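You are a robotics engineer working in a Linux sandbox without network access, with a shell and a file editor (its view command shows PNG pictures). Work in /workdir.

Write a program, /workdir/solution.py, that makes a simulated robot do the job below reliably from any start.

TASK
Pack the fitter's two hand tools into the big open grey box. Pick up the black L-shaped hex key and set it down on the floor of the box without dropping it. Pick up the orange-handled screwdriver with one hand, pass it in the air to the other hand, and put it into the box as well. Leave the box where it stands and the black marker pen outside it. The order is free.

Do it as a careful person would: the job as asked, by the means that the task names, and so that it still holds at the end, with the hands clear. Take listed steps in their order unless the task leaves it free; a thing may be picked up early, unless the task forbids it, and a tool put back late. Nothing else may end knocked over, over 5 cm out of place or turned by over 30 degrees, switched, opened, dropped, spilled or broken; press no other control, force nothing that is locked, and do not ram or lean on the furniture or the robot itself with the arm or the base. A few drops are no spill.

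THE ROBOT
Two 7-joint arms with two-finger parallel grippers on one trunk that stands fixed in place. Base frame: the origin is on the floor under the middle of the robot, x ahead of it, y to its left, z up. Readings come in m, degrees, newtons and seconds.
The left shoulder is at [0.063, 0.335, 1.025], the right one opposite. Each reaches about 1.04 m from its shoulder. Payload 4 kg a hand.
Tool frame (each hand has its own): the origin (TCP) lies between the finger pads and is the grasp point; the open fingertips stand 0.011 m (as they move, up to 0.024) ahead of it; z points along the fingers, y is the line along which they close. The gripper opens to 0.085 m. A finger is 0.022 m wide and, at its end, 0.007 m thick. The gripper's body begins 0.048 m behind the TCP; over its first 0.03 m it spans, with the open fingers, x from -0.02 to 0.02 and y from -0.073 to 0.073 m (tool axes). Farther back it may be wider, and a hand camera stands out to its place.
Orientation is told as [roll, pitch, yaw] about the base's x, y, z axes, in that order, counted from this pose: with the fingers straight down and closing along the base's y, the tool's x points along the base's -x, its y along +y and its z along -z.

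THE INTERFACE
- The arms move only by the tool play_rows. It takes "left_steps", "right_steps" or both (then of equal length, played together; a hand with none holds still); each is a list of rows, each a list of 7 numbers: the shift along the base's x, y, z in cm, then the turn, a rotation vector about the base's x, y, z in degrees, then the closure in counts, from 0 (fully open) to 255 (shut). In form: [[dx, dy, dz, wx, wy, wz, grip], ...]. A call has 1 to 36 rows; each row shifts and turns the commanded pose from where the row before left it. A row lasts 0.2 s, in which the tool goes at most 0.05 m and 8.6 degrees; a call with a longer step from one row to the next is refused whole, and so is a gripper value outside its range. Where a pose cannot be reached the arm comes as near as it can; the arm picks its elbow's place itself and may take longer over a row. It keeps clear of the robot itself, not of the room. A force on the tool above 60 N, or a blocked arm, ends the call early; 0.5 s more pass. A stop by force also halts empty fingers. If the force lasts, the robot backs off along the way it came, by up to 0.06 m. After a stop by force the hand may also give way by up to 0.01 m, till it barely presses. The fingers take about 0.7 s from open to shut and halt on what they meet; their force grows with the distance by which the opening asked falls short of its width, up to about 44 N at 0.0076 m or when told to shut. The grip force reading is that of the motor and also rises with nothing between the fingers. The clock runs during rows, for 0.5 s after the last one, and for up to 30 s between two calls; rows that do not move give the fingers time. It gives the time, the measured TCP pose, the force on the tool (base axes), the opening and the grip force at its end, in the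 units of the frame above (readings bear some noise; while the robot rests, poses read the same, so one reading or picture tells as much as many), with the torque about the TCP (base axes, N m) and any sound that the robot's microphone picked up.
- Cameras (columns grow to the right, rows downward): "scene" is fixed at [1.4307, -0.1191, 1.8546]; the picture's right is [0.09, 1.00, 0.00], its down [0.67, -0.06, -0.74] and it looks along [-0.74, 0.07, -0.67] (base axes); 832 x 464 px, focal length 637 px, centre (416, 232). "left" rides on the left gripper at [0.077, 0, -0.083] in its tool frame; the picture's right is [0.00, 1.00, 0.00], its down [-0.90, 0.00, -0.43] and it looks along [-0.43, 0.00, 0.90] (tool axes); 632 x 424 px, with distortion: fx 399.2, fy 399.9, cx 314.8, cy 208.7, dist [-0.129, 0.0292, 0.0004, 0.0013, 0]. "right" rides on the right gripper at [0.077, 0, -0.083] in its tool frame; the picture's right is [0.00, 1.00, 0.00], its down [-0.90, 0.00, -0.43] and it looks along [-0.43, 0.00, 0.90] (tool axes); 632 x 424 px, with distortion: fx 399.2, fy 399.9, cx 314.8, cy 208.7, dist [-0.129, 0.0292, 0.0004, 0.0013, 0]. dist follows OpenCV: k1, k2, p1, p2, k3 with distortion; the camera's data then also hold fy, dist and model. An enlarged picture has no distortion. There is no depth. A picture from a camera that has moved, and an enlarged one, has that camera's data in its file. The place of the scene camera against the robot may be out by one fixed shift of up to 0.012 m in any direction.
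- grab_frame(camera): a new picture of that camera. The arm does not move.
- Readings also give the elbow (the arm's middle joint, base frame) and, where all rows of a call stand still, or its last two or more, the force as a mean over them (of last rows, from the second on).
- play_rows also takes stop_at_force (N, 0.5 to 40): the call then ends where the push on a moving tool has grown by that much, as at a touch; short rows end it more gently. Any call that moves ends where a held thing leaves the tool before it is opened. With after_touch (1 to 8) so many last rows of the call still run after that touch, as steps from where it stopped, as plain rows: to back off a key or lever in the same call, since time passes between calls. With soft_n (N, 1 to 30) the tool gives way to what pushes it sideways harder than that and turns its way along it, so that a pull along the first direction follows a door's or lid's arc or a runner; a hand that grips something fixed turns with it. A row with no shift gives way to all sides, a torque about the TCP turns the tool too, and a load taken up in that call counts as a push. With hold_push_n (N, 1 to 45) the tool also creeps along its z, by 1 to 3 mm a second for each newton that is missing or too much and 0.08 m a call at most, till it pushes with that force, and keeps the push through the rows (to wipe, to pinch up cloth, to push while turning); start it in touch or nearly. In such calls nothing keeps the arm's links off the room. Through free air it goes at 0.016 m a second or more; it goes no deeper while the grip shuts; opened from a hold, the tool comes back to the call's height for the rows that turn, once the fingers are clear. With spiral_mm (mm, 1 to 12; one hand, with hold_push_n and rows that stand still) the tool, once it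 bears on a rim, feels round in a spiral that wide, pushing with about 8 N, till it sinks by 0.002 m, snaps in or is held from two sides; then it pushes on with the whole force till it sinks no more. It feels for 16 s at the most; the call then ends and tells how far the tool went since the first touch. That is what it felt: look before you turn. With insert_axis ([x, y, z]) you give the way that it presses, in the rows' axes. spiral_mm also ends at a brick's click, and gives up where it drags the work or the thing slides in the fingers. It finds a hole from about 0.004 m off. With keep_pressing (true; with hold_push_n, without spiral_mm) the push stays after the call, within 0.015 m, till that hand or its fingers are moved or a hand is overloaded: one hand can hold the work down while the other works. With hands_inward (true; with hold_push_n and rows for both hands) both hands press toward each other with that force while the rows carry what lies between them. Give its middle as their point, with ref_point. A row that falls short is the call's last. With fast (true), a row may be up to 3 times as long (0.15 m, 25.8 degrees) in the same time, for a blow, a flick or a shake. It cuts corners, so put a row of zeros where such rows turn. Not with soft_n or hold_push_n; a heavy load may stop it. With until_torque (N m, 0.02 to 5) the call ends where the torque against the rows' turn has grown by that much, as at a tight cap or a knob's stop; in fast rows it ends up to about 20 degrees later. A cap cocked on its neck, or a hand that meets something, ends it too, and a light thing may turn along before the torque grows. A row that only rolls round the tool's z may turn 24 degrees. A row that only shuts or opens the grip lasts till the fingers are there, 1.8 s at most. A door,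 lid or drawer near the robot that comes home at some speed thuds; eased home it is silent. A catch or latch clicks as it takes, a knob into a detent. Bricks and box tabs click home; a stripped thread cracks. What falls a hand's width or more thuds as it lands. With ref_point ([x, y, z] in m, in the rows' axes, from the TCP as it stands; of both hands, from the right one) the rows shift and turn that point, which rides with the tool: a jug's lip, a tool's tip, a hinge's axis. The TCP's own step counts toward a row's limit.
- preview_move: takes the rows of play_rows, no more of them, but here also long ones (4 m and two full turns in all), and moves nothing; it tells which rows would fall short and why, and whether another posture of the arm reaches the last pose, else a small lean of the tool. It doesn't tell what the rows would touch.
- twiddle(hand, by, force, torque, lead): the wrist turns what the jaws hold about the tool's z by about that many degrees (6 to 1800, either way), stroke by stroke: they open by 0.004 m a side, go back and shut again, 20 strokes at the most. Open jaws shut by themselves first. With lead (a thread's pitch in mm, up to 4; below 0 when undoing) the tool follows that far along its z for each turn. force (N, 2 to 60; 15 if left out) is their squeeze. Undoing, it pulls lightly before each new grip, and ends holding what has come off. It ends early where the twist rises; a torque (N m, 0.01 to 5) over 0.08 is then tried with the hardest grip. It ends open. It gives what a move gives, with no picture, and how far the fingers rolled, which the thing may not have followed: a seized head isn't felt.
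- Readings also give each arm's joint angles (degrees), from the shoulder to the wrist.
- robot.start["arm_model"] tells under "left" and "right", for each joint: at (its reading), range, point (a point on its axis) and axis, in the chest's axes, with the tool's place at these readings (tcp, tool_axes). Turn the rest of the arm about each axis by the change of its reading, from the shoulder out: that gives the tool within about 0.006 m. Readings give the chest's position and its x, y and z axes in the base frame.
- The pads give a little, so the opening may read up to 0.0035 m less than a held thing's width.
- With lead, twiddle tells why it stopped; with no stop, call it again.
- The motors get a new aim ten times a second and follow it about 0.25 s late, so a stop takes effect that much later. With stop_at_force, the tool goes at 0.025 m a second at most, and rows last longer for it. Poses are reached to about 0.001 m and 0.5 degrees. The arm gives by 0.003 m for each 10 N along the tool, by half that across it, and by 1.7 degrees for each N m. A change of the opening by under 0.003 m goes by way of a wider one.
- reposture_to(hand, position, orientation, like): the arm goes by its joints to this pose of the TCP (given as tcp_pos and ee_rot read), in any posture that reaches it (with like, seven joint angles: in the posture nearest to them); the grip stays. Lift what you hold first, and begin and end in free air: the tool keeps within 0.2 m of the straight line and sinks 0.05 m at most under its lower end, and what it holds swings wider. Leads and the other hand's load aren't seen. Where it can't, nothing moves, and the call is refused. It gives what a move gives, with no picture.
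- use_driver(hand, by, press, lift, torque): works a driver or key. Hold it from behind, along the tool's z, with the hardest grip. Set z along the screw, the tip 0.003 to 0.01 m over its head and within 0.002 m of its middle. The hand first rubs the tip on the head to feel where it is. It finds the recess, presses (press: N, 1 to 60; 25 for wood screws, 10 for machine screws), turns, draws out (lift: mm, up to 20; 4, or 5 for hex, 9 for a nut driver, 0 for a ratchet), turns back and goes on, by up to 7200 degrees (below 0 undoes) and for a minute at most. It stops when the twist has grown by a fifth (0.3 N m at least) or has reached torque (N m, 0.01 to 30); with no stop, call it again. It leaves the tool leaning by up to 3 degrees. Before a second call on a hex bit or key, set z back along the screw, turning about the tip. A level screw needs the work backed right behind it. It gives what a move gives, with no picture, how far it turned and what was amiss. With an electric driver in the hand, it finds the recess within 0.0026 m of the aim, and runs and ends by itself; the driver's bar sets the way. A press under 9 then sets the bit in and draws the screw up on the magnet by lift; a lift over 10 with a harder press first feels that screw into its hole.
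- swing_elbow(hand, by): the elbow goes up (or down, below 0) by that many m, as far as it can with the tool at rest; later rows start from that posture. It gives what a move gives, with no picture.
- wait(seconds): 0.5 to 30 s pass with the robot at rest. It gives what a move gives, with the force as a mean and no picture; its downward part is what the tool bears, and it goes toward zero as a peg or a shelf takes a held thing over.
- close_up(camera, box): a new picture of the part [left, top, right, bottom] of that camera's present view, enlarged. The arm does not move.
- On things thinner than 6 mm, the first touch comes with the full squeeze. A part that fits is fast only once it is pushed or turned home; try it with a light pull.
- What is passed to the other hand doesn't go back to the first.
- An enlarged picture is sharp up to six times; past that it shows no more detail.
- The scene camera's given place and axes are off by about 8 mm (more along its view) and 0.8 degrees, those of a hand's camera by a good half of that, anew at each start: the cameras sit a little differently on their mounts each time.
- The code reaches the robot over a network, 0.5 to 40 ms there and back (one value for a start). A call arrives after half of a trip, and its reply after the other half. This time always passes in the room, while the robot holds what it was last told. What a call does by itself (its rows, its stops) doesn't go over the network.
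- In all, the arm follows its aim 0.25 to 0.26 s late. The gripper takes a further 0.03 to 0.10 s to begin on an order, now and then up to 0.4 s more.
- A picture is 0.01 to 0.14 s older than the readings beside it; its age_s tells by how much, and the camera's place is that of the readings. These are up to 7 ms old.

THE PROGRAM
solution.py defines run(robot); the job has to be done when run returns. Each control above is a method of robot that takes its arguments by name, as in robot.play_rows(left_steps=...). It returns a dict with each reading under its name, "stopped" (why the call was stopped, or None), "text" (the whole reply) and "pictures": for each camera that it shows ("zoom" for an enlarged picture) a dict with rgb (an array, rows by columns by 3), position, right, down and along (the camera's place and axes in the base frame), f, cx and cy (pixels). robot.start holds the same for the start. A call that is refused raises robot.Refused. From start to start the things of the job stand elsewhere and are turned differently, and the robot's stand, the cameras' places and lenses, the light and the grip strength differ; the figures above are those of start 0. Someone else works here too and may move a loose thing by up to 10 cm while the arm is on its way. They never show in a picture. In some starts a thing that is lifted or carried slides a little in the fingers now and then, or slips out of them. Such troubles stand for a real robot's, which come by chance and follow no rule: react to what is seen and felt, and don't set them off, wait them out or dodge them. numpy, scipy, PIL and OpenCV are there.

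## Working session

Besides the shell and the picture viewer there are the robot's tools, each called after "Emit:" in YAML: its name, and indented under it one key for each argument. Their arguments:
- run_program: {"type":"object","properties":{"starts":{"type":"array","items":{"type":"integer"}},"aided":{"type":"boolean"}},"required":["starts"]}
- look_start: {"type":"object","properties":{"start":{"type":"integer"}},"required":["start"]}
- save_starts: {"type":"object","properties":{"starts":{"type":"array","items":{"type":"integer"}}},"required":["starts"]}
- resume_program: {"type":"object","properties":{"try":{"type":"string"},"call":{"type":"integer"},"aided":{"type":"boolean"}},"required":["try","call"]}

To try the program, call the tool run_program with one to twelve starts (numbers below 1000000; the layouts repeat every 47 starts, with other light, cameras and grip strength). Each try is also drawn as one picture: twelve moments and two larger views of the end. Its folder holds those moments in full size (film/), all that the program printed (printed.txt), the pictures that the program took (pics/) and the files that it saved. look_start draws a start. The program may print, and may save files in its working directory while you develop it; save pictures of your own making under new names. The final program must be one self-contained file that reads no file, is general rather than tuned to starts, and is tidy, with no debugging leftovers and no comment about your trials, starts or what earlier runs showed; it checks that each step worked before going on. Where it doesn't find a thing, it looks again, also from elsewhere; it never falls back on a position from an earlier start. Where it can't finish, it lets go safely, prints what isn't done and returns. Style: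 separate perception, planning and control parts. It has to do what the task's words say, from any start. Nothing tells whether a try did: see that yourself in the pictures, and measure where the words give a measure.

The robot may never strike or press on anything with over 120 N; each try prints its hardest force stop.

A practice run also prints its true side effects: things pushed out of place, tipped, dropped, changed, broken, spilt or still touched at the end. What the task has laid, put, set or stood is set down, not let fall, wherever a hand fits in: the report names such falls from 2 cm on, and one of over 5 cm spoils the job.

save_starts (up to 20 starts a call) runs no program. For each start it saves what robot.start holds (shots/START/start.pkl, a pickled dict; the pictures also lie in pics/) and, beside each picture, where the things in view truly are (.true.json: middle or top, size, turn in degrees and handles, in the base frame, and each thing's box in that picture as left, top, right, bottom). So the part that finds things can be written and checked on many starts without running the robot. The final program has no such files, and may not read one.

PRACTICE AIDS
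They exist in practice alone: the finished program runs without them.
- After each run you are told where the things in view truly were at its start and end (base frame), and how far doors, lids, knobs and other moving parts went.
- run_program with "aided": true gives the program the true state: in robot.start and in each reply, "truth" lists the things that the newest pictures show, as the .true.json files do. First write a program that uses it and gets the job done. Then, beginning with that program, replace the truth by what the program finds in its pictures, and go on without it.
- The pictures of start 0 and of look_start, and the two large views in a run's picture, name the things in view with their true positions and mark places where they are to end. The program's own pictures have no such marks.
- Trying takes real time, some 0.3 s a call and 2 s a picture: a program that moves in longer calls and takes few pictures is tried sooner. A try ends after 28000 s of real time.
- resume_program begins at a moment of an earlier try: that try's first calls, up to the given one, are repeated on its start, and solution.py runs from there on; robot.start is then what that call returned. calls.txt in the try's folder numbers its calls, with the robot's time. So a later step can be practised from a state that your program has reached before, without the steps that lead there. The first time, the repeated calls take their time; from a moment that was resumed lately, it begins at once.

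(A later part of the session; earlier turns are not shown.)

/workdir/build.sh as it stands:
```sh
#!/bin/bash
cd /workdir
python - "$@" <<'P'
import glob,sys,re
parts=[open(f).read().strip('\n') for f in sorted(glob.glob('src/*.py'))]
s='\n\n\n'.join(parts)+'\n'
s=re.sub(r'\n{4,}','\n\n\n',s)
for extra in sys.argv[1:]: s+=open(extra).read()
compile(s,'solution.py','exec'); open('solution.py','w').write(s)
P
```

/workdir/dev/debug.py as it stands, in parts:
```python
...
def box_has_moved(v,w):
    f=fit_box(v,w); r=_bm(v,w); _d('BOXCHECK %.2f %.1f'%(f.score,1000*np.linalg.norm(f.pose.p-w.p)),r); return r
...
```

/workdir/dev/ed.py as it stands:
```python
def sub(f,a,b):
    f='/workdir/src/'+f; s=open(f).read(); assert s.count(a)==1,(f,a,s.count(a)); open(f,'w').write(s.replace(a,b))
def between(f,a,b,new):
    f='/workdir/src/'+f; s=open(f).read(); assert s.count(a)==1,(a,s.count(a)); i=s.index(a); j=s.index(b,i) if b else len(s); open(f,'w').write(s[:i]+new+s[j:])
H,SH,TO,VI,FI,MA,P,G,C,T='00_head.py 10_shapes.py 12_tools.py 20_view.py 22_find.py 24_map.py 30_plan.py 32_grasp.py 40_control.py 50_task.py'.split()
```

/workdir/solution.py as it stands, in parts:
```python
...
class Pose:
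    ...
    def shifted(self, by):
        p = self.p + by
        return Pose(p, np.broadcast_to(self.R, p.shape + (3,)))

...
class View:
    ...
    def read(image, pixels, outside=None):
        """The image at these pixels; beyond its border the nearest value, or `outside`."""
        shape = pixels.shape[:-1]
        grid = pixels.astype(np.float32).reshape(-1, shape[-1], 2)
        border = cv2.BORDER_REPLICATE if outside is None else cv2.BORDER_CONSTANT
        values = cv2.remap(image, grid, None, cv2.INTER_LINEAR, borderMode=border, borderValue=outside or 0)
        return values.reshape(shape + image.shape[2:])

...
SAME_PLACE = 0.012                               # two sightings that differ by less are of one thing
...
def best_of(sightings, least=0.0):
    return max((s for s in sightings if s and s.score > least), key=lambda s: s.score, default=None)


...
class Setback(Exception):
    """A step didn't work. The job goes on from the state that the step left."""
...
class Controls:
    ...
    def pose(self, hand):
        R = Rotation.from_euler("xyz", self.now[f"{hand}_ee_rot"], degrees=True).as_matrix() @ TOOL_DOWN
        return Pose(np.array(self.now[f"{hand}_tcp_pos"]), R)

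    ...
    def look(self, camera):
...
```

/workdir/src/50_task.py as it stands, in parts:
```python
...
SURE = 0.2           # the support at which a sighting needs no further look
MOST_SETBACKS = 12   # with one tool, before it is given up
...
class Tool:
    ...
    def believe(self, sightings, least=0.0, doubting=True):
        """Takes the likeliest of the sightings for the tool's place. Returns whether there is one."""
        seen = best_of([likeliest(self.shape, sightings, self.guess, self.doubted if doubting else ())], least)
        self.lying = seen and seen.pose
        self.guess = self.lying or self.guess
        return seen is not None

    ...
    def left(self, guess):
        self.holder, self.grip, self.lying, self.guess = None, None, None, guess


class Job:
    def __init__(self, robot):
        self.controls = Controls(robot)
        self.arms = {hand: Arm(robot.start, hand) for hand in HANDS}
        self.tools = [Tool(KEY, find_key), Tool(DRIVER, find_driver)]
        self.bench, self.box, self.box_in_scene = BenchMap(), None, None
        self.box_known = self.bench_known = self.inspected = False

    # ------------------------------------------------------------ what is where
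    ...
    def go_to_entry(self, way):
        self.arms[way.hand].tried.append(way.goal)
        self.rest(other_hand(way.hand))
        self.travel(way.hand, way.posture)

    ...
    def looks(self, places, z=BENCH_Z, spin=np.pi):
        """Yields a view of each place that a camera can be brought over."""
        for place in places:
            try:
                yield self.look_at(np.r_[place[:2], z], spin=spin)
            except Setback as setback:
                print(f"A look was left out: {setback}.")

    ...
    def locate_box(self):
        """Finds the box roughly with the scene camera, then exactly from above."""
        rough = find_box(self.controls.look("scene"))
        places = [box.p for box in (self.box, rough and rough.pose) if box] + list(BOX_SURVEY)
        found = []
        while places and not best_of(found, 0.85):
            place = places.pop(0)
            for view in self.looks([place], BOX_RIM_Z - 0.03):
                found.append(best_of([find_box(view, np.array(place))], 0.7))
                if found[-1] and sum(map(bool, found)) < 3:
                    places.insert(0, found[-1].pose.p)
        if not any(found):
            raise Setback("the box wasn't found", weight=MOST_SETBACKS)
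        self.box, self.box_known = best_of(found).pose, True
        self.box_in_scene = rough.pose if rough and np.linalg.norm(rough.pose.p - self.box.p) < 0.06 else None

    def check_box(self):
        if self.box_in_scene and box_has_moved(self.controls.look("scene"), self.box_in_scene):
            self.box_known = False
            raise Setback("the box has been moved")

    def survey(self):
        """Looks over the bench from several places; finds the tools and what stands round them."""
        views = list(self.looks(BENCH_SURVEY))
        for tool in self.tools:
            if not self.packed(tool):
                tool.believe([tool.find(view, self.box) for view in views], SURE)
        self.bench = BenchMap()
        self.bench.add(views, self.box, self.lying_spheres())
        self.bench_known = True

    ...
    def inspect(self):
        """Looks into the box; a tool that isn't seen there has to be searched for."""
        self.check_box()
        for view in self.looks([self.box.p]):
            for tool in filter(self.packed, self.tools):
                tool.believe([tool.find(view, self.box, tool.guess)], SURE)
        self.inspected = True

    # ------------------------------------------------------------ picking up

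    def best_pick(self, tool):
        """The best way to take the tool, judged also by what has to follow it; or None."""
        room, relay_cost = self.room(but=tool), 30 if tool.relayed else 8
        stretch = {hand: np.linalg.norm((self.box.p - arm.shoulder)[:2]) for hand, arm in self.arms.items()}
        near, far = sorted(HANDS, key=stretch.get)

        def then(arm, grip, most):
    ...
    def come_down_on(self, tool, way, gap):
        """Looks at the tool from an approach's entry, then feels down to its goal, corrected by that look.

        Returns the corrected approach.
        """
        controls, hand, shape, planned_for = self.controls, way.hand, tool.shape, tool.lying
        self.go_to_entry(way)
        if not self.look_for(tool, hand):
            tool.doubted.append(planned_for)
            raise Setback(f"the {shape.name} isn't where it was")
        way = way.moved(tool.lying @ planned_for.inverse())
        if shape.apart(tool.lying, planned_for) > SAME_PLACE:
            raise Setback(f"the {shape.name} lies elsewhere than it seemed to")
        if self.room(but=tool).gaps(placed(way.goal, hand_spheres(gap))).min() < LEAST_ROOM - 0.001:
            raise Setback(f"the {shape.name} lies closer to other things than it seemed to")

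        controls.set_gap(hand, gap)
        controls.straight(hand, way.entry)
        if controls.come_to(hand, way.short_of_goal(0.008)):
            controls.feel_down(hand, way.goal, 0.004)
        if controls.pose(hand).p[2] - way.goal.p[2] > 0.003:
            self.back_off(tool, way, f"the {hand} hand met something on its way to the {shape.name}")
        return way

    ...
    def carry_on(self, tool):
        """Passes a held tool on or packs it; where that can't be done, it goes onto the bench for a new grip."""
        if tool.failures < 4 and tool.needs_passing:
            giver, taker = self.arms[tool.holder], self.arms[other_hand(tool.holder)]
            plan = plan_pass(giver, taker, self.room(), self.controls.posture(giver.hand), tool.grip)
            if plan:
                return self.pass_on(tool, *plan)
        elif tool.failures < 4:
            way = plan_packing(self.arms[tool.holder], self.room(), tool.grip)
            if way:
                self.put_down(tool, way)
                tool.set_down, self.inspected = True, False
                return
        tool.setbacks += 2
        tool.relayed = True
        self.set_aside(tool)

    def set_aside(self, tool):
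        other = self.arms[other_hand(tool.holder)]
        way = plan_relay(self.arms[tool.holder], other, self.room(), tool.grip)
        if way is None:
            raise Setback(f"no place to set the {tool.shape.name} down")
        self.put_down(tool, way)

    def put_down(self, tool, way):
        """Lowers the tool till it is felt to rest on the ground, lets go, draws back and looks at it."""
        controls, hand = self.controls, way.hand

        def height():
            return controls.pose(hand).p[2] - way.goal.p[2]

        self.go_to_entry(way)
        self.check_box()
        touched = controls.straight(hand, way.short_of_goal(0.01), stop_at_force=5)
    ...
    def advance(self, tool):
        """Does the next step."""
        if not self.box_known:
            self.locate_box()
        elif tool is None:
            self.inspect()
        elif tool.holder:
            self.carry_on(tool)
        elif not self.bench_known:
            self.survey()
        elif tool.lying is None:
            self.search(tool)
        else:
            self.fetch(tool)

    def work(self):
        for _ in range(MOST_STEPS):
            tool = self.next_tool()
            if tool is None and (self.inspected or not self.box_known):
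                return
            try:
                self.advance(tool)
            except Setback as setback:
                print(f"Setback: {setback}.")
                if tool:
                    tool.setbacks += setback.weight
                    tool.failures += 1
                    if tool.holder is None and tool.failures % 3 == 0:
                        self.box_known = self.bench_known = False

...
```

```bash
cd /workdir && cat src/32_grasp.py src/40_control.py; cat dev/debug.py dev/sum.py
```

```text
# ---------------------------------------------------------------- picking, passing, putting down

@dataclass
class Grip:
    """How a hand holds a tool: at which spot, and the tool's pose in the hand's frame."""
    shape: Shape
    spot: Spot
    pose: Pose

    @property
    def spheres(self):
        return placed(self.pose, self.shape.spheres)

    @property
    def body(self):
        return np.r_[hand_spheres(self.spot.width), self.spheres]


def finger_room(hands, spheres, gap):
    """The least gap between the spheres and the hand, for each of the hand's poses."""
    low, high = np.swapaxes(hand_blocks(gap), 0, 1)
    points = hands.inverse().out(spheres[:, :3])[:, :, None]
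    outside = np.maximum(np.maximum(low - points, points - high), 0)
    return (np.linalg.norm(outside, axis=-1) - spheres[:, 3:]).min(axis=(1, 2))


def grasps_at(shape, spot, lying, rolls):
    """The hand's poses on a spot of a tool that lies there, with the lowest fingertip on the ground.

    Returns the poses and their costs; these are infinite where the pads would catch too little.
    """
    flip, pitch, roll = combinations((1, -1), np.radians((0, -12, 12, -24, 24, -34, 34, -44, 44)), np.radians(rolls))
    rod = lying.R @ spot.rod
    upright = Pose.turned(UP, np.arctan2(flip * rod[1], flip * rod[0])).R @ TOOL_DOWN
    R = turn(np.outer(roll, rod)) @ upright @ turn(np.outer(pitch, (0, 1, 0)))
    sideways, downward = R[:, 2, 0], R[:, 2, 2]
    lowest = (R[:, 2] @ hand_spheres(spot.opening)[:, :3].T).min(axis=1)
    chord = np.minimum(shape.height / np.maximum(np.abs(sideways), 1e-6), 0.022)
    x = -np.sign(sideways) * (0.022 - chord) / 2
    z = (shape.height + lowest - sideways * x) / downward
    hands = Pose(lying.out(np.array(spot.point)) - rotate(R, np.c_[x, 0 * x, z]), R)
    bite = tip_reach(spot.opening) - z
    costs = spot.cost + 3 * pitch ** 2 + 6 * roll ** 2
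    costs += crowding(finger_room(hands, placed(lying, shape.spheres), spot.opening), 0.006)
    return hands, np.where(bite > 0.3 * shape.height, costs, np.inf)


def grip_from(shape, spot, hand, lying):
    """The grip that a hand gets which has touched the ground at this pose, has risen and has shut."""
    pose = hand.shifted(tip_growth(spot) * UP).inverse() @ lying
    return Grip(shape, spot, upright_in_hand(pose) if shape is DRIVER else pose)


def tip_growth(spot):
    """How far the fingertips swing forward as they shut on a spot."""
    return tip_reach(spot.width) - tip_reach(spot.opening)


def upright_in_hand(pose):
    """The round screwdriver's pose in a hand, rolled so that its z points back toward the wrist."""
    axis = pose.R[:, 0]
    across = unit(np.cross(axis, UP))
    return Pose(pose.p, np.c_[axis, across, np.cross(axis, across)])


def plan_pick(arms, room, shape, lying, then):
    """The best way to take a tool: the approach and the spot, or None.

    then(arm, grip, most) gives the cost of going on with a grip; above `most` it needn't be exact.
    """
    best, lowest = None, np.inf
    for spot, arm in product(sorted(shape.spots, key=lambda spot: spot.cost), arms):
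        if lowest < spot.cost + 0.05:
            break
        hands, costs = grasps_at(shape, spot, lying, shape.rolls)
        body = hand_spheres(spot.opening)
        ways = Approaches(arm, room, hands, -STAND_OFF * hands.R[..., 2], costs, body, 0.016, lowest)
        for i in np.argsort(ways.bounds):
            total = ways.cost(i) if ways.bounds[i] < lowest - 0.05 else np.inf
            if total < lowest:
                total += then(arm, grip_from(shape, spot, hands[i], lying), lowest - total)
            if total < lowest:
                best, lowest = (ways.take(i, total), spot), total
    return best


def plan_slide(arm, room, shape, lying):
    """The best way to press shut fingers on a tool that is hemmed in, and to slide it into the open.

    Returns the approach and the level shift, or None.
    """
    spheres = placed(lying, shape.spheres)
    sides, lengths = combinations(np.radians(np.arange(0, 360, 20)), (0.05, 0.09))
    shifts = lengths[:, None] * heading(sides)
    paths = np.linspace(0, np.pad(shifts, ((0, 0), (0, 1))), 10, axis=1)
    gaps = np.minimum(room.gaps(spheres + paths[:, :, None]).min(axis=2), 0.05)
    useful = (gaps.min(axis=1) > gaps[:, 0] - 0.003) & (gaps[:, -1] > gaps[:, 0] + 0.008)
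    useful &= lying.out(shape.middle)[0] + shifts[:, 0] > room.bench.front + 0.04
    tops = (spheres[:, :3] + spheres[:, 3:] * UP)[spheres[:, 3] > 0.95 * shape.height][::2]
    shift, top, flip, lean = combinations(np.flatnonzero(useful), range(len(tops)), (0, np.pi), np.radians((15, 30, 45)))
    if not len(shift):
        return None
    ahead = heading(sides[shift])
    R = turn(lean[:, None] * np.cross(UP, ahead)) @ Pose.turned(UP, sides[shift] + flip).R @ TOOL_DOWN
    edge = np.c_[-0.011 * np.sign(R[:, 2, 0]), 0 * lean, np.full(len(R), tip_reach(0))]
    hands = Pose(tops[top] - rotate(R, edge) - 0.001 * ahead, R)
    costs = lean ** 2 + 4 * lengths[shift] + 40 * (0.05 - gaps[shift, -1])
    costs += 15 * np.linalg.norm(tops[top] - lying.out(shape.middle), axis=1)
    starts, ends = (Approaches(arm, room, poses, -STAND_OFF * R[..., 2], costs / 2, hand_spheres(0), 0.016)
                    for poses in (hands, hands.shifted(shifts[shift])))
    index, total = cheapest(starts.bounds + ends.bounds, lambda i: starts.cost(i) + ends.cost(i))
    return None if index is None else (starts.take(index, total), shifts[shift[index]])


def plan_lift(arm, room, hand, grip):
    """The shift that takes a tool, just clear of the ground, up and away from things and edges."""
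    slant, side = combinations((0, 0.25, 0.6, 1.1), np.radians(np.arange(0, 360, 45)))
    lifts = 0.07 * (UP + slant[:, None] * heading(side))
    bounds = 0.4 * slant + arm.solve(hand.shifted(lifts))[1]

    def cost(i):
        poses = hand.shifted(np.outer(np.linspace(0.15, 1, 7), lifts[i]))
        tight = np.clip(1 - room.gaps(placed(poses, grip.body), 0.015).min(axis=1) / 0.015, 0, None)
        middles = (poses @ grip.pose).out(grip.shape.middle[None])[:, 0]
        return bounds[i] + 4 * np.mean(tight ** 2) + room.risk(middles).mean()

    best, _ = cheapest(bounds, cost)
    return lifts[best or 0]


def landings(grip, ground):
    """The hand's poses that bring a held tool onto the ground with its middle over the origin, and their costs.

    The tool lies flat or, so that a leaning hand can stay higher, touches the ground with one end.
    """
    roll, dip = combinations(np.radians((0, -10, 10, -20, 20, -28, 28, -35, 35, -43, 43)),
                             np.radians((0, -6, 6, -12, 12, -18, 18, -25, 25, -33, 33, -42, 42)))
    as_picked = Pose.turned((1, 0, 0), 0.0 if grip.pose.R[2, 2] < 0 else np.pi)
    tools = Pose.turned((0, 1, 0), dip) @ Pose.turned((1, 0, 0), roll) @ as_picked
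    hands = tools @ grip.pose.inverse()
    middles = tools.out(np.array([grip.shape.middle, np.median(grip.shape.spheres[:, :3], axis=0)]))
    lowest = (placed(hands, grip.body) @ (0, 0, 1, -1)).min(axis=1)
    fall = middles[..., 2].max(axis=1) - lowest - grip.shape.height
    costs = 100 * fall + 8 * (fall > 0.016) + 2 * roll ** 2 + 0.5 * (dip != 0) + 2 * (1 + hands.R[:, 2, 2])
    hands = hands.shifted(np.c_[-middles[:, 0, :2], ground - lowest])
    kind, yaw = combinations(np.flatnonzero((fall < 0.042) & (hands.R[:, 2, 2] < -0.6)), np.radians(range(0, 360, 15)))
    return Pose.turned(UP, yaw) @ hands[kind], costs[kind]


def plan_put(arm, room, grip, places, costs, ground, rise, wanted, most=np.inf):
    """The best way to set a held tool down with its middle over one of the places, or None."""
    hands, turn_costs = landings(grip, ground)
    turned, place = np.nonzero(arm.reaches(hands[:, None].shifted(places), but_for=0.025))
    order, best = np.argsort(turn_costs[turned] + costs[place]), None
    for batch in np.split(order, range(200, len(order), 800)):
        batch, slant = combinations(batch, (0, 0.3, 0.55))
        totals = turn_costs[turned[batch]] + costs[place[batch]] + 0.05 * slant
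        if not len(batch) or most < 1.2 * totals[0] + (0.4 if best else 0):
            break
        goals = hands[turned[batch]].shifted(places[place[batch]])
        goals = goals.shifted(arm.pull_into_reach(goals))
        backs = rise * (UP + slant[:, None] * (goals.R[..., 2] / goals.R[:, 2:, 2] - UP))
        totals[(slant > 0) & (goals.R[:, 2, 2] < -0.99)] = np.inf
        ways = Approaches(arm, room, goals, backs, totals, grip.body, wanted, most)
        index, cost = cheapest(ways.bounds, ways.cost, 30)
        if cost < most:
            best, most = ways.take(index, cost), cost
    return best


def plan_packing(arm, room, grip, most=np.inf):
    """The best way to set a held tool down on the floor of the box, or None."""
    x, y = combinations(np.linspace(-0.125, 0.125, 11), np.linspace(-0.075, 0.075, 7))
    places = room.box.out(np.c_[x, y, 0 * x]) * (1, 1, 0)
    return plan_put(arm, room, grip, places, 20 * (x ** 2 + y ** 2), BOX_FLOOR_Z, BOX_HEIGHT + 0.026, 0.04, most)


def plan_relay(arm, other, room, grip):
    """The best way to set a held tool down on the bench within the other arm's reach, or None."""
    x, y = combinations(room.bench.front + np.arange(0.07, 0.3, 0.03), np.arange(-0.3, 0.3, 0.03))
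    places = np.c_[x, y, 0 * x]
    stretch = np.linalg.norm(places[:, :2] - other.shoulder[:2], axis=1)
    fit = (room.risk(places) < 0.3) & (box_distance(room.box, places, BOX_RIM_OUT) > 0.06)
    costs = 8 * np.maximum(stretch - 0.6, 0)
    return plan_put(arm, room, grip, places[fit], costs[fit], BENCH_Z, 0.07, 0.07) if fit.any() else None


def taking_grips(given):
    """The grips, best first and with their costs, that the second hand can get on the screwdriver."""
    lying, grips = Pose.flat(0, 0, 0, 0.0), []
    held_at = given.pose.into(0.5 * tip_reach(given.spot.width) * UP)[0]
    for spot in DRIVER.spots:
        if abs(spot.point[0] - held_at) > 0.042:
            hands, costs = grasps_at(DRIVER, spot, lying, (0,))
            grips += [(cost, grip_from(DRIVER, spot, hands[i], lying)) for i, cost in enumerate(costs)]
    return sorted(grips, key=lambda entry: entry[0])


def plan_meeting(giver, taker, room, now, given, taken):
    """Where the two hands meet in the air, a quarter turn apart round the screwdriver.

    Returns the giver's and the taker's approach, or None.
    """
    x, y, z, yaw, side, lean = combinations(
        room.bench.front + np.array([0.05, 0.11, 0.17]), np.arange(-0.3, 0.21, 0.06), (0.1, 0.15, 0.21, 0.27),
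        np.radians(np.arange(0, 360, 20)), (1, -1), np.radians((45, 25, 65)))
    middles = np.c_[x, y, BENCH_Z + z]
    level = Pose.flat(*middles.T, yaw).nudged([*-DRIVER.middle, 0, 0, 0])
    giving = level @ Pose.turned((1, 0, 0), side * lean) @ given.pose.inverse()
    taking = level @ Pose.turned((1, 0, 0), side * (lean - np.pi / 2)) @ taken.pose.inverse()
    apart = (giver.to_wrist(giving) + giver.shoulder - taker.to_wrist(taking) - taker.shoulder) @ unit(giver.shoulder - taker.shoulder)
    costs = 6 * z + 2 * room.risk(middles) + 2 * (lean - np.pi / 4) ** 2 + 3 * (0.44 - apart)
    costs += box_distance(room.box, middles, BOX_RIM_OUT) < 0.05
    costs[(apart < 0.15) | ~giver.reaches(giving) | ~taker.reaches(taking)] = np.inf
    pick = np.argsort(costs)[:2500]
    gives, takes = (Approaches(arm, room, poses[pick], -STAND_OFF * poses.R[pick, :, 2], costs[pick] / 2, body, 0.04)
                    for arm, poses, body in ((giver, giving, given.body), (taker, taking, hand_spheres(FULL_GAP))))
    travel = 0.25 * np.abs(gives.postures[1] - now).max(axis=1)

    def cost(i):
        own, far = (arm.links(ways.postures[1:, i])[0, :, :3] for arm, ways in ((giver, gives), (taker, takes)))
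        return gives.cost(i) + takes.cost(i) + travel[i] + crowding(cKDTree(own).query(far)[0].min() - 0.13, 0.1)

    index, total = cheapest(gives.bounds + takes.bounds + travel, cost)
    return None if index is None else (gives.take(index, total), takes.take(index, total))


def plan_pass(giver, taker, room, now, given):
    """A grip with which the second hand can pack the screwdriver, and the hands' approaches; or None."""
    best, lowest = None, np.inf
    for total, taken in taking_grips(given):
        packing = total < lowest - 0.05 and plan_packing(taker, room, taken, lowest - total + 0.4)
        meeting = packing and plan_meeting(giver, taker, room, now, given, taken)
        if meeting:
            total += max(packing.cost - 0.5, 0) + max(meeting[0].cost - 1.5, 0)
            if total < lowest:
                best, lowest = (taken, *meeting), total
    return best
# =====================================================================================
# Control
# =====================================================================================

CLOSURES = (255, 245, 235, 225, 215, 200, 180, 150, 120, 90, 60, 30, 0)
GAPS = (0.0, 0.0023, 0.0063, 0.0105, 0.0134, 0.0182, 0.0255, 0.0352, 0.0451, 0.0555, 0.0652, 0.0754, 0.085)
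ROWS_PER_CALL = 36


class Controls:
    """The robot's moves and cameras, with its newest readings."""

    def __init__(self, robot):
        self.robot, self.now = robot, dict(robot.start)
        self.closure = dict.fromkeys(HANDS, 0)
        self.mounts = {}
        self.open_views = {hand: [self.view_in(robot.start, hand)] for hand in HANDS}

    def call(self, name, **arguments):
        try:
            reply = getattr(self.robot, name)(**arguments)
        except self.robot.Refused as refusal:
            raise Setback(f"the robot refused a call: {refusal}") from refusal
        self.now.update(reply)
        return reply

    def pose(self, hand):
        R = Rotation.from_euler("xyz", self.now[f"{hand}_ee_rot"], degrees=True).as_matrix() @ TOOL_DOWN
        return Pose(np.array(self.now[f"{hand}_tcp_pos"]), R)

    def posture(self, hand):
        return np.radians(self.now[f"{hand}_joint angles"])

    def gap(self, hand):
        return self.now[f"{hand}_finger_gap"]

    # ------------------------------------------------------------ cameras

    def view_in(self, reply, camera):
        if camera == "scene":
            return View(reply["pictures"][camera], camera)
        mount = self.mounts.get(camera, np.zeros(6))
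        return View(reply["pictures"][camera], camera, mount, self.pose(camera), self.gap(camera))

    def look(self, camera):
        view = self.view_in(self.call("grab_frame", camera=camera), camera)
        if camera in HANDS:
            other = other_hand(camera)
            view.hide(self.pose(other), hand_blocks(self.gap(other)))
            if self.closure[camera] == 0 and (len(self.open_views[camera]) < 6 or camera not in self.mounts):
                self.open_views[camera].append(view)
                self.calibrate(camera)
        return view

    def calibrate(self, hand):
        """Corrects the hand's camera, and its first views, by where its fingers appear in them."""
        mount = calibrate_mount(self.open_views[hand])
        if mount is not None:
            self.mounts[hand] = mount
            for view in self.open_views[hand]:
                view.pose = view.given.nudged(mount)

    # ------------------------------------------------------------ moves

    def play(self, hand, poses, **options):
        """Takes the tool through the poses, one a row. Returns why it was stopped, or None."""
        start = self.pose(hand)
        shift, rotvec = Pose(np.r_[[start.p], poses.p[:-1]], np.r_[[start.R], poses.R[:-1]]).way_to(poses)
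        rows = np.c_[100 * shift, np.degrees(rotvec), np.full(len(shift), self.closure[hand])]
        for first in range(0, len(rows), ROWS_PER_CALL):
            steps = {f"{hand}_steps": rows[first:first + ROWS_PER_CALL].tolist()}
            if self.call("play_rows", **steps, **options)["stopped"]:
                return self.now["stopped"]
        return None

    def straight(self, hand, goal, step=0.02, **options):
        """Moves on a straight line, by at most `step` a row."""
        start = self.pose(hand)
        shift, rotvec = start.way_to(goal)
        rows = max(np.linalg.norm(shift) / step, np.linalg.norm(rotvec) / 0.08)
        shares = eased(np.array([[0.0], [1.0]]), np.array([rows]))[1:]
        return self.play(hand, Pose(start.p + shares * shift, turn(shares * rotvec) @ start.R), **options)

    def miss(self, hand, goal):
        """How far the tool is from a pose; a turn counts as it moves a point 0.1 m away."""
        shift, rotvec = self.pose(hand).way_to(goal)
        return np.linalg.norm(shift) + 0.1 * np.linalg.norm(rotvec)

    def raise_elbow(self, hand, height):
        rise = float(height - self.now[f"{hand}_elbow"][2])
        if rise > 0.01:
            self.call("swing_elbow", hand=hand, by=rise)

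    def set_gap(self, hand, gap):
        """Opens or shuts the fingers to that gap; at zero they squeeze as hard as they can."""
        closure = int(round(np.interp(gap, GAPS, CLOSURES)))
        if closure != self.closure[hand]:
            self.closure[hand] = closure
            self.call("play_rows", **{f"{hand}_steps": [[0, 0, 0, 0, 0, 0, closure]]})

    def shut_on(self, hand, width):
        """Shuts the fingers. Returns whether they hold something about that wide."""
        self.set_gap(hand, 0)
        return 0.4 * width < self.gap(hand) < width + 0.008

    def come_to(self, hand, goal):
        """Moves slowly on a straight line and stops at any touch. Returns whether it got there."""
        return not self.straight(hand, goal, stop_at_force=5) and self.miss(hand, goal) < 0.006

    def feel_down(self, hand, goal, beyond):
        """Creeps to the goal and at most so far below it. Returns whether it touched something."""
        return self.straight(hand, goal.shifted(-beyond * UP), 0.0012, stop_at_force=3) is not None

    def bear_down(self, hand, force):
        """From a touch, goes on a millimetre at a time till the tool pushes down that hard."""
        rows = [[0, 0, sink, 0, 0, 0, self.closure[hand]] for sink in (-0.1, 0, 0, 0, 0)]
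        for _ in range(5):
            self.call("play_rows", **{f"{hand}_steps": rows})
            if self.now[f"{hand}_wrist_force"][2] > force:
                break


# ======================= development only =======================
import pickle as _pk, time as _tm, traceback as _tb, builtins as _bi
_LOG=[]; _F=open('dbg.txt','w'); _TRUTH={}; _STACK=[]
np.set_printoptions(precision=4,suppress=True,linewidth=200)
def _d(*a): _bi.print('  '*len(_STACK),*a,file=_F,flush=True)
def print(*a): _bi.print(*a); _d('PRINT',*a)
def _note(r):
    for t in r.get('truth') or []: _TRUTH[t['name']]=t
def _truth(name):
    t=_TRUTH.get(name)
    return t and f"{np.array(t['centre'])} yaw {t.get('yaw')} tilt {t.get('tilt')}"
_call=Controls.call
def _c(self,name,**k):
    w=_tm.time()
    try: r=_call(self,name,**k)
    except Setback as e: _d('REFUSED',name,e); raise
    _note(r); _LOG.append((name,k,{**self.now,'pictures':r.get('pictures') or {},'truth':r.get('truth')},list(_STACK)))
    h=k.get('hand') or next((x for x in HANDS if x+'_steps' in k),None)
    if h:
        n=self.now
        _d(f"#{len(_LOG)} t{n['t']} {name[:4]} {h[0]} n{len(k.get(h+'_steps',[]))} f{k.get('stop_at_force','')} p{np.array(n[h+'_tcp_pos'])} gap {n[h+'_finger_gap']} F{n[h+'_wrist_force']} q{np.round(n[h+'_joint angles']).astype(int)}",(r.get('stopped') or '').replace('the force on the tool changed by as much as was asked','TOUCH')[:150 if 'as was asked' not in (r.get('stopped') or '') else 38],*[l[:200] for l in r['text'].split('\n') if not l.startswith(('t:','left_','right_','chest','left joints allow','right joints allow','stopped'))][:3])
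    else: _d(f"#{len(_LOG)} {name} {k}")
    return r
Controls.call=_c
def _brief(x):
    if isinstance(x,Sighting): return f"S({x.pose.p} yaw {np.degrees(x.pose.yaw):.1f} z{x.pose.R[2,2]:.0f} sc {x.score:.2f})"
    if isinstance(x,Approach): return f"A({x.hand} c{x.cost:.2f} {x.goal.p} lean {np.degrees(np.arccos(min(1,-x.goal.R[2,2]))):.0f} q{np.degrees(x.posture).round().astype(int)})"
    if isinstance(x,(Spot,)): return str(x.point)
    if isinstance(x,Grip): return f"G({x.spot.point} {x.pose.p} ax {x.pose.R[:,0].round(2)})"
    if isinstance(x,Tool): return x.shape.name
    if isinstance(x,(tuple,list)): return ' '.join(map(_brief,x))
    if isinstance(x,(str,np.ndarray)): return str(x)
    return '' if x is not None else '-'
def _wrap(f,name,post=None):
    def g(*a,**k):
        if name!='find_box': _d('>',name,_brief([x for x in a if isinstance(x,(str,Tool))]))
        _STACK.append(name); w=_tm.time()
        try: r=f(*a,**k)
        finally: _STACK.pop()
        if r is not None and _brief(r): _d('<',name,_brief(r),f'{_tm.time()-w:.1f}s',post(r) if post else '')
        return r
    return g
def _err(name,conv):
    def post(s):
        t=_TRUTH.get(name)
        if not t: return ''
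        return f"err mm {((conv(s.pose)-t['centre'])*1000).round(1)} true yaw {t.get('yaw')} tilt {t.get('tilt')}"
    return post
for _n in ('locate_box','survey','search','pick','slide','best_pick','pass_on','put_down','set_aside','inspect','finish','check_box'):
    if hasattr(Job,_n): setattr(Job,_n,_wrap(getattr(Job,_n),_n))
_ERR={KEY:_err('hex key',lambda p:p.out(np.array([.0447,.0155,0]))),DRIVER:_err('cross screwdriver',lambda p:p.p)}
_lk=likeliest
def likeliest(shape,sightings,*a):
    r=_lk(shape,sightings,*a); _d('SEEN',shape.name,[round(float(max([x.score for x in s],default=0)),2) for s in sightings],_brief(r),_ERR[shape](r) if r else '')
    return r
find_box=_wrap(find_box,'find_box',_err('grey tote',lambda p:p.p+.09*UP))
plan_pass=_wrap(plan_pass,'plan_pass')
_bm=box_has_moved
def box_has_moved(v,w):
    f=fit_box(v,w); r=_bm(v,w); _d('BOXCHECK %.2f %.1f'%(f.score,1000*np.linalg.norm(f.pose.p-w.p)),r); return r
_cm=calibrate_mount
def calibrate_mount(v):
    r=_cm(v); _d('cal',v[0].camera,len(v),r); return r
_fd=find_held_driver
def find_held_driver(v,h,p):
    r=_fd(v,h,p)
    _d('HELD',_brief(r),r and 'apart %.1f'%(1000*DRIVER.apart(p,r.pose)),r and 'tilt %.1f'%np.degrees(np.arcsin(r.pose.R[2,0])),r and _ERR[DRIVER](r))
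    return r
_st=still_there
def still_there(view,shape,pose):
    fit = fit_key(view, pose, 0.5) if shape is KEY else fit_driver([view], pose, plane_moves(UP, pose.R[:, 0]))
    _d('STILL',_brief(fit),'apart %.1f'%(1000*shape.apart(fit.pose,pose)),_ERR[shape](fit)); return _st(view,shape,pose)
_pd=Job.put_down
def _put(self,tool,way):
    _d('way',_brief(way)); return _pd(self,tool,way)
Job.put_down=_put
_run=run
def run(robot):
    _note(robot.start); _LOG.append(('start',{},robot.start,[])); _LOG.pop()
    try: _run(robot)
    except Exception: print(_tb.format_exc()[-900:])
    finally: _pk.dump((robot.start,_LOG),open('log.pkl','wb'))
"one compact line per event of interest in runs"
import sys,glob,re,pickle,numpy as np
for d in [d for a in sys.argv[1:] for d in sorted(glob.glob('/workdir/runs/'+a))]:
    t=open(d+'/dbg.txt').read().split('\n'); o=[]
    for i,l in enumerate(t):
        l=l.strip()
        if l.startswith('PRINT') and 'is packed' not in l: o.append('!'+l[6:90].replace('Setback: the ',''))
        elif l.startswith('STILL'): m=re.search(r'sc ([\d.]+)\) apart ([\d.]+)',l); o.append('still %s/%s'%m.groups())
        elif l.startswith('HELD'): m=re.search(r'sc ([\d.]+)\) apart ([\d.]+) tilt (\S+)',l); o.append('held '+('/'.join(m.groups()) if m else 'none'))
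        elif l.startswith('BOXCHECK'): o.append('box'+l[8:].replace(' False',''))
        elif l.startswith('way'): m=re.search(r'A\((\w)\w+ c([\d.]+).*lean (\d+)',l); o.append('put %s c%s l%s'%m.groups())
        elif l.startswith('> pick') or l.startswith('> slide') or l.startswith('> set_aside') or l.startswith('> search'): o.append(l[2:].replace('hex key','K').replace('screwdriver','S'))
        elif l.startswith('< best_pick'): o.append('['+' '.join('%s%s/l%s/%s'%m for m in re.findall(r'A\((\w)\w+ c([\d.]+).*?lean (\d+).*?\) \((.*?)\)',l)).replace(', 0','').replace(' ','|')+']')
        elif l.startswith('REFUSED') or 'heard' in l or 'Traceback' in l: o.append('!!'+l[-100:])
        elif l.startswith('#') and 'stopped' in l and 'TOUCH' not in l: o.append('!!'+l[:5]+l[l.index('stopped'):][:120])
        elif l.startswith('cal') and l.endswith('None'): o.append('nocal')
    print(d.split('/')[-1]+':','; '.join(o))
```

```bash
cd /workdir && cat > /tmp/e1.py <<'E'
exec(open('/workdir/dev/ed.py').read())
sub(T,"        self.box_known = self.bench_known = self.inspected = False\n","        self.box_known = self.bench_known = self.inspection_due = False\n")
between(T,"        self.box, self.box_known = best_of(found).pose, True\n","    def survey(self):",'''        box = best_of(found).pose
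        for tool in filter(self.packed, self.tools):
            if np.linalg.norm(box.p - self.box.p) > SAME_PLACE:
                tool.left(tool.lying.shifted(box.p - self.box.p))
        self.box, self.box_known = box, True
        self.box_in_scene = rough.pose if rough and np.linalg.norm(rough.pose.p - box.p) < 0.06 else None

    def box_is_in_place(self):
        """Asks the scene camera whether the box still stands where it was found."""
        if self.box_in_scene and box_has_moved(self.controls.look("scene"), self.box_in_scene):
            self.box_known = False
        return self.box_known

''')
between(T,"        self.check_box()\n        for view in self.looks([self.box.p]):","    # ------------------------------------------------------------ picking up",'''        self.inspection_due = False
        if not self.box_is_in_place():
            self.locate_box()
        for view in self.looks([self.box.p]):
            for tool in filter(self.packed, self.tools):
                tool.believe([tool.find(view, self.box, tool.guess)], SURE)

''')
sub(T,'''            if way:
                self.put_down(tool, way)
                tool.set_down, self.inspected = True, False
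                return
''','''            if way:
                return self.pack(tool, way)
''')
sub(T,'''    def set_aside(self, tool):
''','''    def pack(self, tool, way):
        self.go_to_entry(way)
        if not self.box_is_in_place():
            raise Setback("the box has been moved")
        self.put_down(tool, way)
        tool.set_down = self.inspection_due = True

    def set_aside(self, tool):
''')
sub(T,'''            raise Setback(f"no place to set the {tool.shape.name} down")
''','''            raise Setback(f"no place to set the {tool.shape.name} down")
        self.go_to_entry(way)
''')
sub(T,'''        self.go_to_entry(way)
        self.check_box()
        touched''','''        touched''')
sub(T,'''"""Lowers the tool till it is felt to rest on the ground, lets go, draws back and looks at it."""''','''"""Lowers the tool from the entry till it is felt to rest, lets go, draws back and looks at it."""''')
sub(T,'''        if not self.box_known:
            self.locate_box()
        elif tool is None:
            self.inspect()
''','''        if tool is None:
            self.inspect()
        elif not self.box_known:
            self.locate_box()
''')
sub(T,"            if tool is None and (self.inspected or not self.box_known):","            if tool is None and not self.inspection_due:")
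E
python /tmp/e1.py && sed -i "s/'check_box'/'pack'/" dev/debug.py && ./build.sh dev/debug.py && grep -n "inspected\|check_box" solution.py; sed -n '/def next_tool/,$p' src/50_task.py
```

```text
    def next_tool(self):
        """The tool to work on: one in a hand, else the one that has given the least trouble."""
        open_tools = [tool for tool in self.tools if tool.holder or not self.packed(tool) and tool.setbacks < MOST_SETBACKS]
        return min(open_tools, key=lambda tool: (tool.holder is None, not tool.set_down, tool.failures // 4), default=None)

    def advance(self, tool):
        """Does the next step."""
        if tool is None:
            self.inspect()
        elif not self.box_known:
            self.locate_box()
        elif tool.holder:
            self.carry_on(tool)
        elif not self.bench_known:
            self.survey()
        elif tool.lying is None:
            self.search(tool)
        else:
            self.fetch(tool)

    def work(self):
        for _ in range(MOST_STEPS):
            tool = self.next_tool()
            if tool is None and not self.inspection_due:
                return
            try:
                self.advance(tool)
            except Setback as setback:
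                print(f"Setback: {setback}.")
                if tool:
                    tool.setbacks += setback.weight
                    tool.failures += 1
                    if tool.holder is None and tool.failures % 3 == 0:
                        self.box_known = self.bench_known = False

    def finish(self):
        """Sets down what is still held, takes the hands out of the way and tells how things stand."""
        steps = [partial(self.set_aside, tool) for tool in self.tools if tool.holder]
        for step in steps + [partial(self.rest, hand) for hand in HANDS * 2]:
            try:
                step()
            except Setback as setback:
                print(f"Setback: {setback}.")
        for tool in self.tools:
            print(f"The {tool.shape.name} is packed." if self.packed(tool) else f"Not done: the {tool.shape.name} isn't packed.")


def run(robot):
    job = Job(robot)
    job.work()
    job.finish()
```

```bash
cd /workdir && cat > /tmp/e1.py <<'E'
exec(open('/workdir/dev/ed.py').read())
sub(T,"        elif not self.box_known:\n","        elif not self.box_known and tool.setbacks < MOST_SETBACKS:\n")
E
python /tmp/e1.py && ./build.sh dev/debug.py && echo ok
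```

```text
ok
```

Emit:
run_program:
  starts: [62,61,58,63,4,12,18,55]
  aided: true

```text
start 62: the program ran to its end; ended at 251 s after 92 calls; force stops 0; side effects: none; picture: runs/020_start62/film.png
truly, at the start (base frame, m): hex key middle [0.679, -0.319, 0.802], turned -61.0 degrees; grey tote middle [0.968, 0.081, 0.89], turned 5.0 degrees; cross screwdriver middle [0.578, -0.282, 0.815], turned -97.0 degrees
truly, at the end (base frame, m): hex key middle [0.943, 0.099, 0.806], turned -30.0 degrees; grey tote middle [0.968, 0.081, 0.89], turned 5.0 degrees; cross screwdriver middle [1.02, 0.097, 0.816], turned -32.0 degrees
truly, parts that move: amber charger hood turns from 0 (shut) to 80 (open) degrees: -0 at the start, -0 to -0 on the way, -0 at the end; red charger probe slides from 0 (shut) to 13 (open) mm: 0 at the start, 0 to 0 on the way, 0 at the end; orange charge button slides from 0 (shut) to 3 (open) mm: -0 at the start, -0 to -0 on the way, -0 at the end; black charge dial turns from 0 (shut) to 90 (open) degrees: 0 at the start, 0 to 0 on the way, 0 at the end; tester contact pin slides from 0 (shut) to 4 (open) mm: -0 at the start, -0 to -0 on the way, -0 at the end; red tester probe slides from 0 (shut) to 13 (open) mm: 0 at the start, 0 to 0 on the way, 0 at the end; charger contact pin slides from 0 (shut) to 4 (open) mm: -0 at the start, -0 to -0 on the way, -0 at the end; green test button slides from 0 (shut) to 3 (open) mm: -0 at the start, -0 to -0 on the way, -0 at the end
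Setback: the screwdriver isn't between the fingers.
The hex key is packed.
The screwdriver is packed.

start 61: the program ran to its end; ended at 284 s after 89 calls; force stops 0; side effects: none; picture: runs/020_start61/film.png
truly, at the start (base frame, m): hex key middle [0.465, -0.067, 0.802], turned 156.0 degrees; grey tote middle [0.939, 0.25, 0.89], turned 89.0 degrees; cross screwdriver middle [0.572, -0.363, 0.815], turned -131.0 degrees
truly, at the end (base frame, m): hex key middle [0.977, 0.286, 0.806], turned 180.0 degrees; grey tote middle [0.939, 0.25, 0.89], turned 89.0 degrees; cross screwdriver middle [0.957, 0.186, 0.812], turned -125.0 degrees; red tester probe middle [0.722, -0.47, 0.856], slid to 0.0 (shut 0.0, open 0.013); tester contact pin middle [0.722, -0.362, 0.854], slid to -0.0 (shut 0.0, open 0.004); new cell middle [0.719, -0.683, 0.838], turned -111.0 degrees
truly, parts that move: red tester probe slides from 0 (shut) to 13 (open) mm: 0 at the start, 0 to 0 on the way, 0 at the end; amber charger hood turns from 0 (shut) to 80 (open) degrees: -0 at the start, -0 to -0 on the way, -0 at the end; red charger probe slides from 0 (shut) to 13 (open) mm: 0 at the start, 0 to 0 on the way, 0 at the end; orange charge button slides from 0 (shut) to 3 (open) mm: -0 at the start, -0 to -0 on the way, -0 at the end; green test button slides from 0 (shut) to 3 (open) mm: -0 at the start, -0 to -0 on the way, -0 at the end; black charge dial turns from 0 (shut) to 90 (open) degrees: 0 at the start, 0 to 0 on the way, 0 at the end; tester contact pin slides from 0 (shut) to 4 (open) mm: -0 at the start, -0 to -0 on the way, -0 at the end; charger contact pin slides from 0 (shut) to 4 (open) mm: -0 at the start, -0 to -0 on the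 way, -0 at the end
Setback: the hex key isn't between the fingers.
The hex key is packed.
The screwdriver is packed.

start 58: the program ran to its end; ended at 223 s after 84 calls; force stops 0; side effects: none; picture: runs/020_start58/film.png
truly, at the start (base frame, m): hex key middle [0.601, -0.203, 0.802], turned 171.0 degrees; grey tote middle [0.915, 0.204, 0.89], turned -33.0 degrees; cross screwdriver middle [0.683, -0.39, 0.815], turned 115.0 degrees
truly, at the end (base frame, m): hex key middle [0.887, 0.223, 0.806], turned -165.0 degrees; grey tote middle [0.915, 0.204, 0.89], turned -33.0 degrees; cross screwdriver middle [0.97, 0.199, 0.817], turned 20.0 degrees
truly, parts that move: amber charger hood turns from 0 (shut) to 80 (open) degrees: -0 at the start, -0 to -0 on the way, -0 at the end; red tester probe slides from 0 (shut) to 13 (open) mm: 0 at the start, 0 to 0 on the way, 0 at the end; orange charge button slides from 0 (shut) to 3 (open) mm: -0 at the start, -0 to -0 on the way, -0 at the end; red charger probe slides from 0 (shut) to 13 (open) mm: 0 at the start, 0 to 0 on the way, 0 at the end; black charge dial turns from 0 (shut) to 90 (open) degrees: 0 at the start, 0 to 0 on the way, 0 at the end; tester contact pin slides from 0 (shut) to 4 (open) mm: -0 at the start, -0 to -0 on the way, -0 at the end; green test button slides from 0 (shut) to 3 (open) mm: -0 at the start, -0 to -0 on the way, -0 at the end; charger contact pin slides from 0 (shut) to 4 (open) mm: -0 at the start, -0 to -0 on the way, -0 at the end
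The hex key is packed.
The screwdriver is packed.

start 63: the program ran to its end; ended at 257 s after 101 calls; force stops 0; side effects: none; picture: runs/020_start63/film.png
truly, at the start (base frame, m): hex key middle [0.696, -0.261, 0.802], turned 68.0 degrees; grey tote middle [0.766, 0.085, 0.89], turned 90.0 degrees; cross screwdriver middle [0.498, -0.308, 0.815], turned -84.0 degrees
truly, at the end (base frame, m): hex key middle [0.779, 0.061, 0.806], turned 45.0 degrees; grey tote middle [0.766, 0.085, 0.89], turned 90.0 degrees; cross screwdriver middle [0.737, 0.074, 0.817], turned -101.0 degrees; red tester probe middle [0.772, -0.57, 0.856], slid to 0.0 (shut 0.0, open 0.013)
truly, parts that move: amber charger hood turns from 0 (shut) to 80 (open) degrees: -0 at the start, -0 to -0 on the way, -0 at the end; red charger probe slides from 0 (shut) to 13 (open) mm: 0 at the start, 0 to 0 on the way, 0 at the end; tester contact pin slides from 0 (shut) to 4 (open) mm: -0 at the start, -0 to -0 on the way, -0 at the end; orange charge button slides from 0 (shut) to 3 (open) mm: -0 at the start, -0 to -0 on the way, -0 at the end; black charge dial turns from 0 (shut) to 90 (open) degrees: 0 at the start, 0 to 0 on the way, 0 at the end; red tester probe slides from 0 (shut) to 13 (open) mm: 0 at the start, 0 to 0 on the way, 0 at the end; charger contact pin slides from 0 (shut) to 4 (open) mm: -0 at the start, -0 to -0 on the way, -0 at the end; green test button slides from 0 (shut) to 3 (open) mm: -0 at the start, -0 to -0 on the way, -0 at the end
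The hex key is packed.
The screwdriver is packed.

start 4: the program ran to its end; ended at 196 s after 78 calls; force stops 0; side effects: none; picture: runs/020_start4/film.png
truly, at the start (base frame, m): hex key middle [0.628, -0.421, 0.802], turned 86.0 degrees; grey tote middle [0.619, 0.091, 0.89], turned 70.0 degrees; cross screwdriver middle [0.563, -0.411, 0.815], turned 86.0 degrees
truly, at the end (base frame, m): hex key middle [0.565, 0.045, 0.806], turned -30.0 degrees; grey tote middle [0.619, 0.091, 0.89], turned 70.0 degrees; cross screwdriver middle [0.664, 0.127, 0.816], turned 27.0 degrees; red tester probe middle [0.772, -0.57, 0.856], slid to 0.0 (shut 0.0, open 0.013)
truly, parts that move: red tester probe slides from 0 (shut) to 13 (open) mm: 0 at the start, 0 to 0 on the way, 0 at the end; amber charger hood turns from 0 (shut) to 80 (open) degrees: -0 at the start, -0 to -0 on the way, -0 at the end; red charger probe slides from 0 (shut) to 13 (open) mm: 0 at the start, 0 to 0 on the way, 0 at the end; orange charge button slides from 0 (shut) to 3 (open) mm: -0 at the start, -0 to -0 on the way, -0 at the end; black charge dial turns from 0 (shut) to 90 (open) degrees: 0 at the start, 0 to 0 on the way, 0 at the end; green test button slides from 0 (shut) to 3 (open) mm: -0 at the start, -0 to -0 on the way, -0 at the end; tester contact pin slides from 0 (shut) to 4 (open) mm: -0 at the start, -0 to -0 on the way, -0 at the end; charger contact pin slides from 0 (shut) to 4 (open) mm: -0 at the start, -0 to -0 on the way, -0 at the end
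The hex key is packed.
The screwdriver is packed.

start 12: the program ran to its end; ended at 210 s after 80 calls; force stops 0; side effects: none; picture: runs/020_start12/film.png
truly, at the start (base frame, m): hex key middle [0.628, -0.14, 0.802], turned 153.0 degrees; grey tote middle [0.547, 0.149, 0.89], turned -93.0 degrees; cross screwdriver middle [0.486, -0.31, 0.815], turned -83.0 degrees
truly, at the end (base frame, m): hex key middle [0.538, 0.124, 0.806], turned -135.0 degrees; grey tote middle [0.547, 0.149, 0.89], turned -93.0 degrees; cross screwdriver middle [0.527, 0.197, 0.817], turned -131.0 degrees; red tester probe middle [0.722, -0.57, 0.856], slid to 0.0 (shut 0.0, open 0.013)
truly, parts that move: red tester probe slides from 0 (shut) to 13 (open) mm: 0 at the start, 0 to 0 on the way, 0 at the end; orange charge button slides from 0 (shut) to 3 (open) mm: -0 at the start, -0 to -0 on the way, -0 at the end; amber charger hood turns from 0 (shut) to 80 (open) degrees: -0 at the start, -0 to -0 on the way, -0 at the end; red charger probe slides from 0 (shut) to 13 (open) mm: 0 at the start, 0 to 0 on the way, 0 at the end; black charge dial turns from 0 (shut) to 90 (open) degrees: 0 at the start, 0 to 0 on the way, 0 at the end; green test button slides from 0 (shut) to 3 (open) mm: -0 at the start, -0 to -0 on the way, -0 at the end; tester contact pin slides from 0 (shut) to 4 (open) mm: -0 at the start, -0 to -0 on the way, -0 at the end; charger contact pin slides from 0 (shut) to 4 (open) mm: -0 at the start, -0 to -0 on the way, -0 at the end
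The hex key is packed.
The screwdriver is packed.

start 18: the program ran to its end; ended at 208 s after 81 calls; force stops 0; side effects: none; picture: runs/020_start18/film.png
truly, at the start (base frame, m): hex key middle [0.575, -0.162, 0.802], turned -175.0 degrees; grey tote middle [0.812, 0.144, 0.89], turned -175.0 degrees; cross screwdriver middle [0.585, -0.48, 0.815], turned 17.0 degrees
truly, at the end (base frame, m): hex key middle [0.767, 0.152, 0.806], turned 164.0 degrees; grey tote middle [0.812, 0.144, 0.89], turned -175.0 degrees; cross screwdriver middle [0.827, 0.08, 0.816], turned -18.0 degrees; red tester probe middle [0.772, -0.52, 0.856], slid to 0.0 (shut 0.0, open 0.013); tester contact pin middle [0.772, -0.412, 0.854], slid to -0.0 (shut 0.0, open 0.004)
truly, parts that move: red tester probe slides from 0 (shut) to 13 (open) mm: 0 at the start, 0 to 0 on the way, 0 at the end; amber charger hood turns from 0 (shut) to 80 (open) degrees: -0 at the start, -0 to -0 on the way, -0 at the end; red charger probe slides from 0 (shut) to 13 (open) mm: 0 at the start, 0 to 0 on the way, 0 at the end; orange charge button slides from 0 (shut) to 3 (open) mm: -0 at the start, -0 to -0 on the way, -0 at the end; black charge dial turns from 0 (shut) to 90 (open) degrees: 0 at the start, 0 to 0 on the way, 0 at the end; tester contact pin slides from 0 (shut) to 4 (open) mm: -0 at the start, -0 to -0 on the way, -0 at the end; green test button slides from 0 (shut) to 3 (open) mm: -0 at the start, -0 to -0 on the way, -0 at the end; charger contact pin slides from 0 (shut) to 4 (open) mm: -0 at the start, -0 to -0 on the way, -0 at the end
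The hex key is packed.
The screwdriver is packed.

start 55: the program ran to its end; ended at 211 s after 80 calls; force stops 0; side effects: none; picture: runs/020_start55/film.png
truly, at the start (base frame, m): hex key middle [0.691, -0.079, 0.802], turned 24.0 degrees; grey tote middle [0.901, 0.159, 0.89], turned 168.0 degrees; cross screwdriver middle [0.593, -0.235, 0.815], turned 92.0 degrees
truly, at the end (base frame, m): hex key middle [0.871, 0.178, 0.806], turned -16.0 degrees; grey tote middle [0.901, 0.159, 0.89], turned 168.0 degrees; cross screwdriver middle [0.905, 0.117, 0.816], turned 13.0 degrees
truly, parts that move: orange charge button slides from 0 (shut) to 3 (open) mm: -0 at the start, -0 to -0 on the way, -0 at the end; red charger probe slides from 0 (shut) to 13 (open) mm: 0 at the start, 0 to 0 on the way, 0 at the end; amber charger hood turns from 0 (shut) to 80 (open) degrees: -0 at the start, -0 to -0 on the way, -0 at the end; red tester probe slides from 0 (shut) to 13 (open) mm: 0 at the start, 0 to 0 on the way, 0 at the end; black charge dial turns from 0 (shut) to 90 (open) degrees: 0 at the start, 0 to 0 on the way, 0 at the end; green test button slides from 0 (shut) to 3 (open) mm: -0 at the start, -0 to -0 on the way, -0 at the end; tester contact pin slides from 0 (shut) to 4 (open) mm: -0 at the start, -0 to -0 on the way, -0 at the end; charger contact pin slides from 0 (shut) to 4 (open) mm: -0 at the start, -0 to -0 on the way, -0 at the end
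The hex key is packed.
The screwdriver is packed.
```

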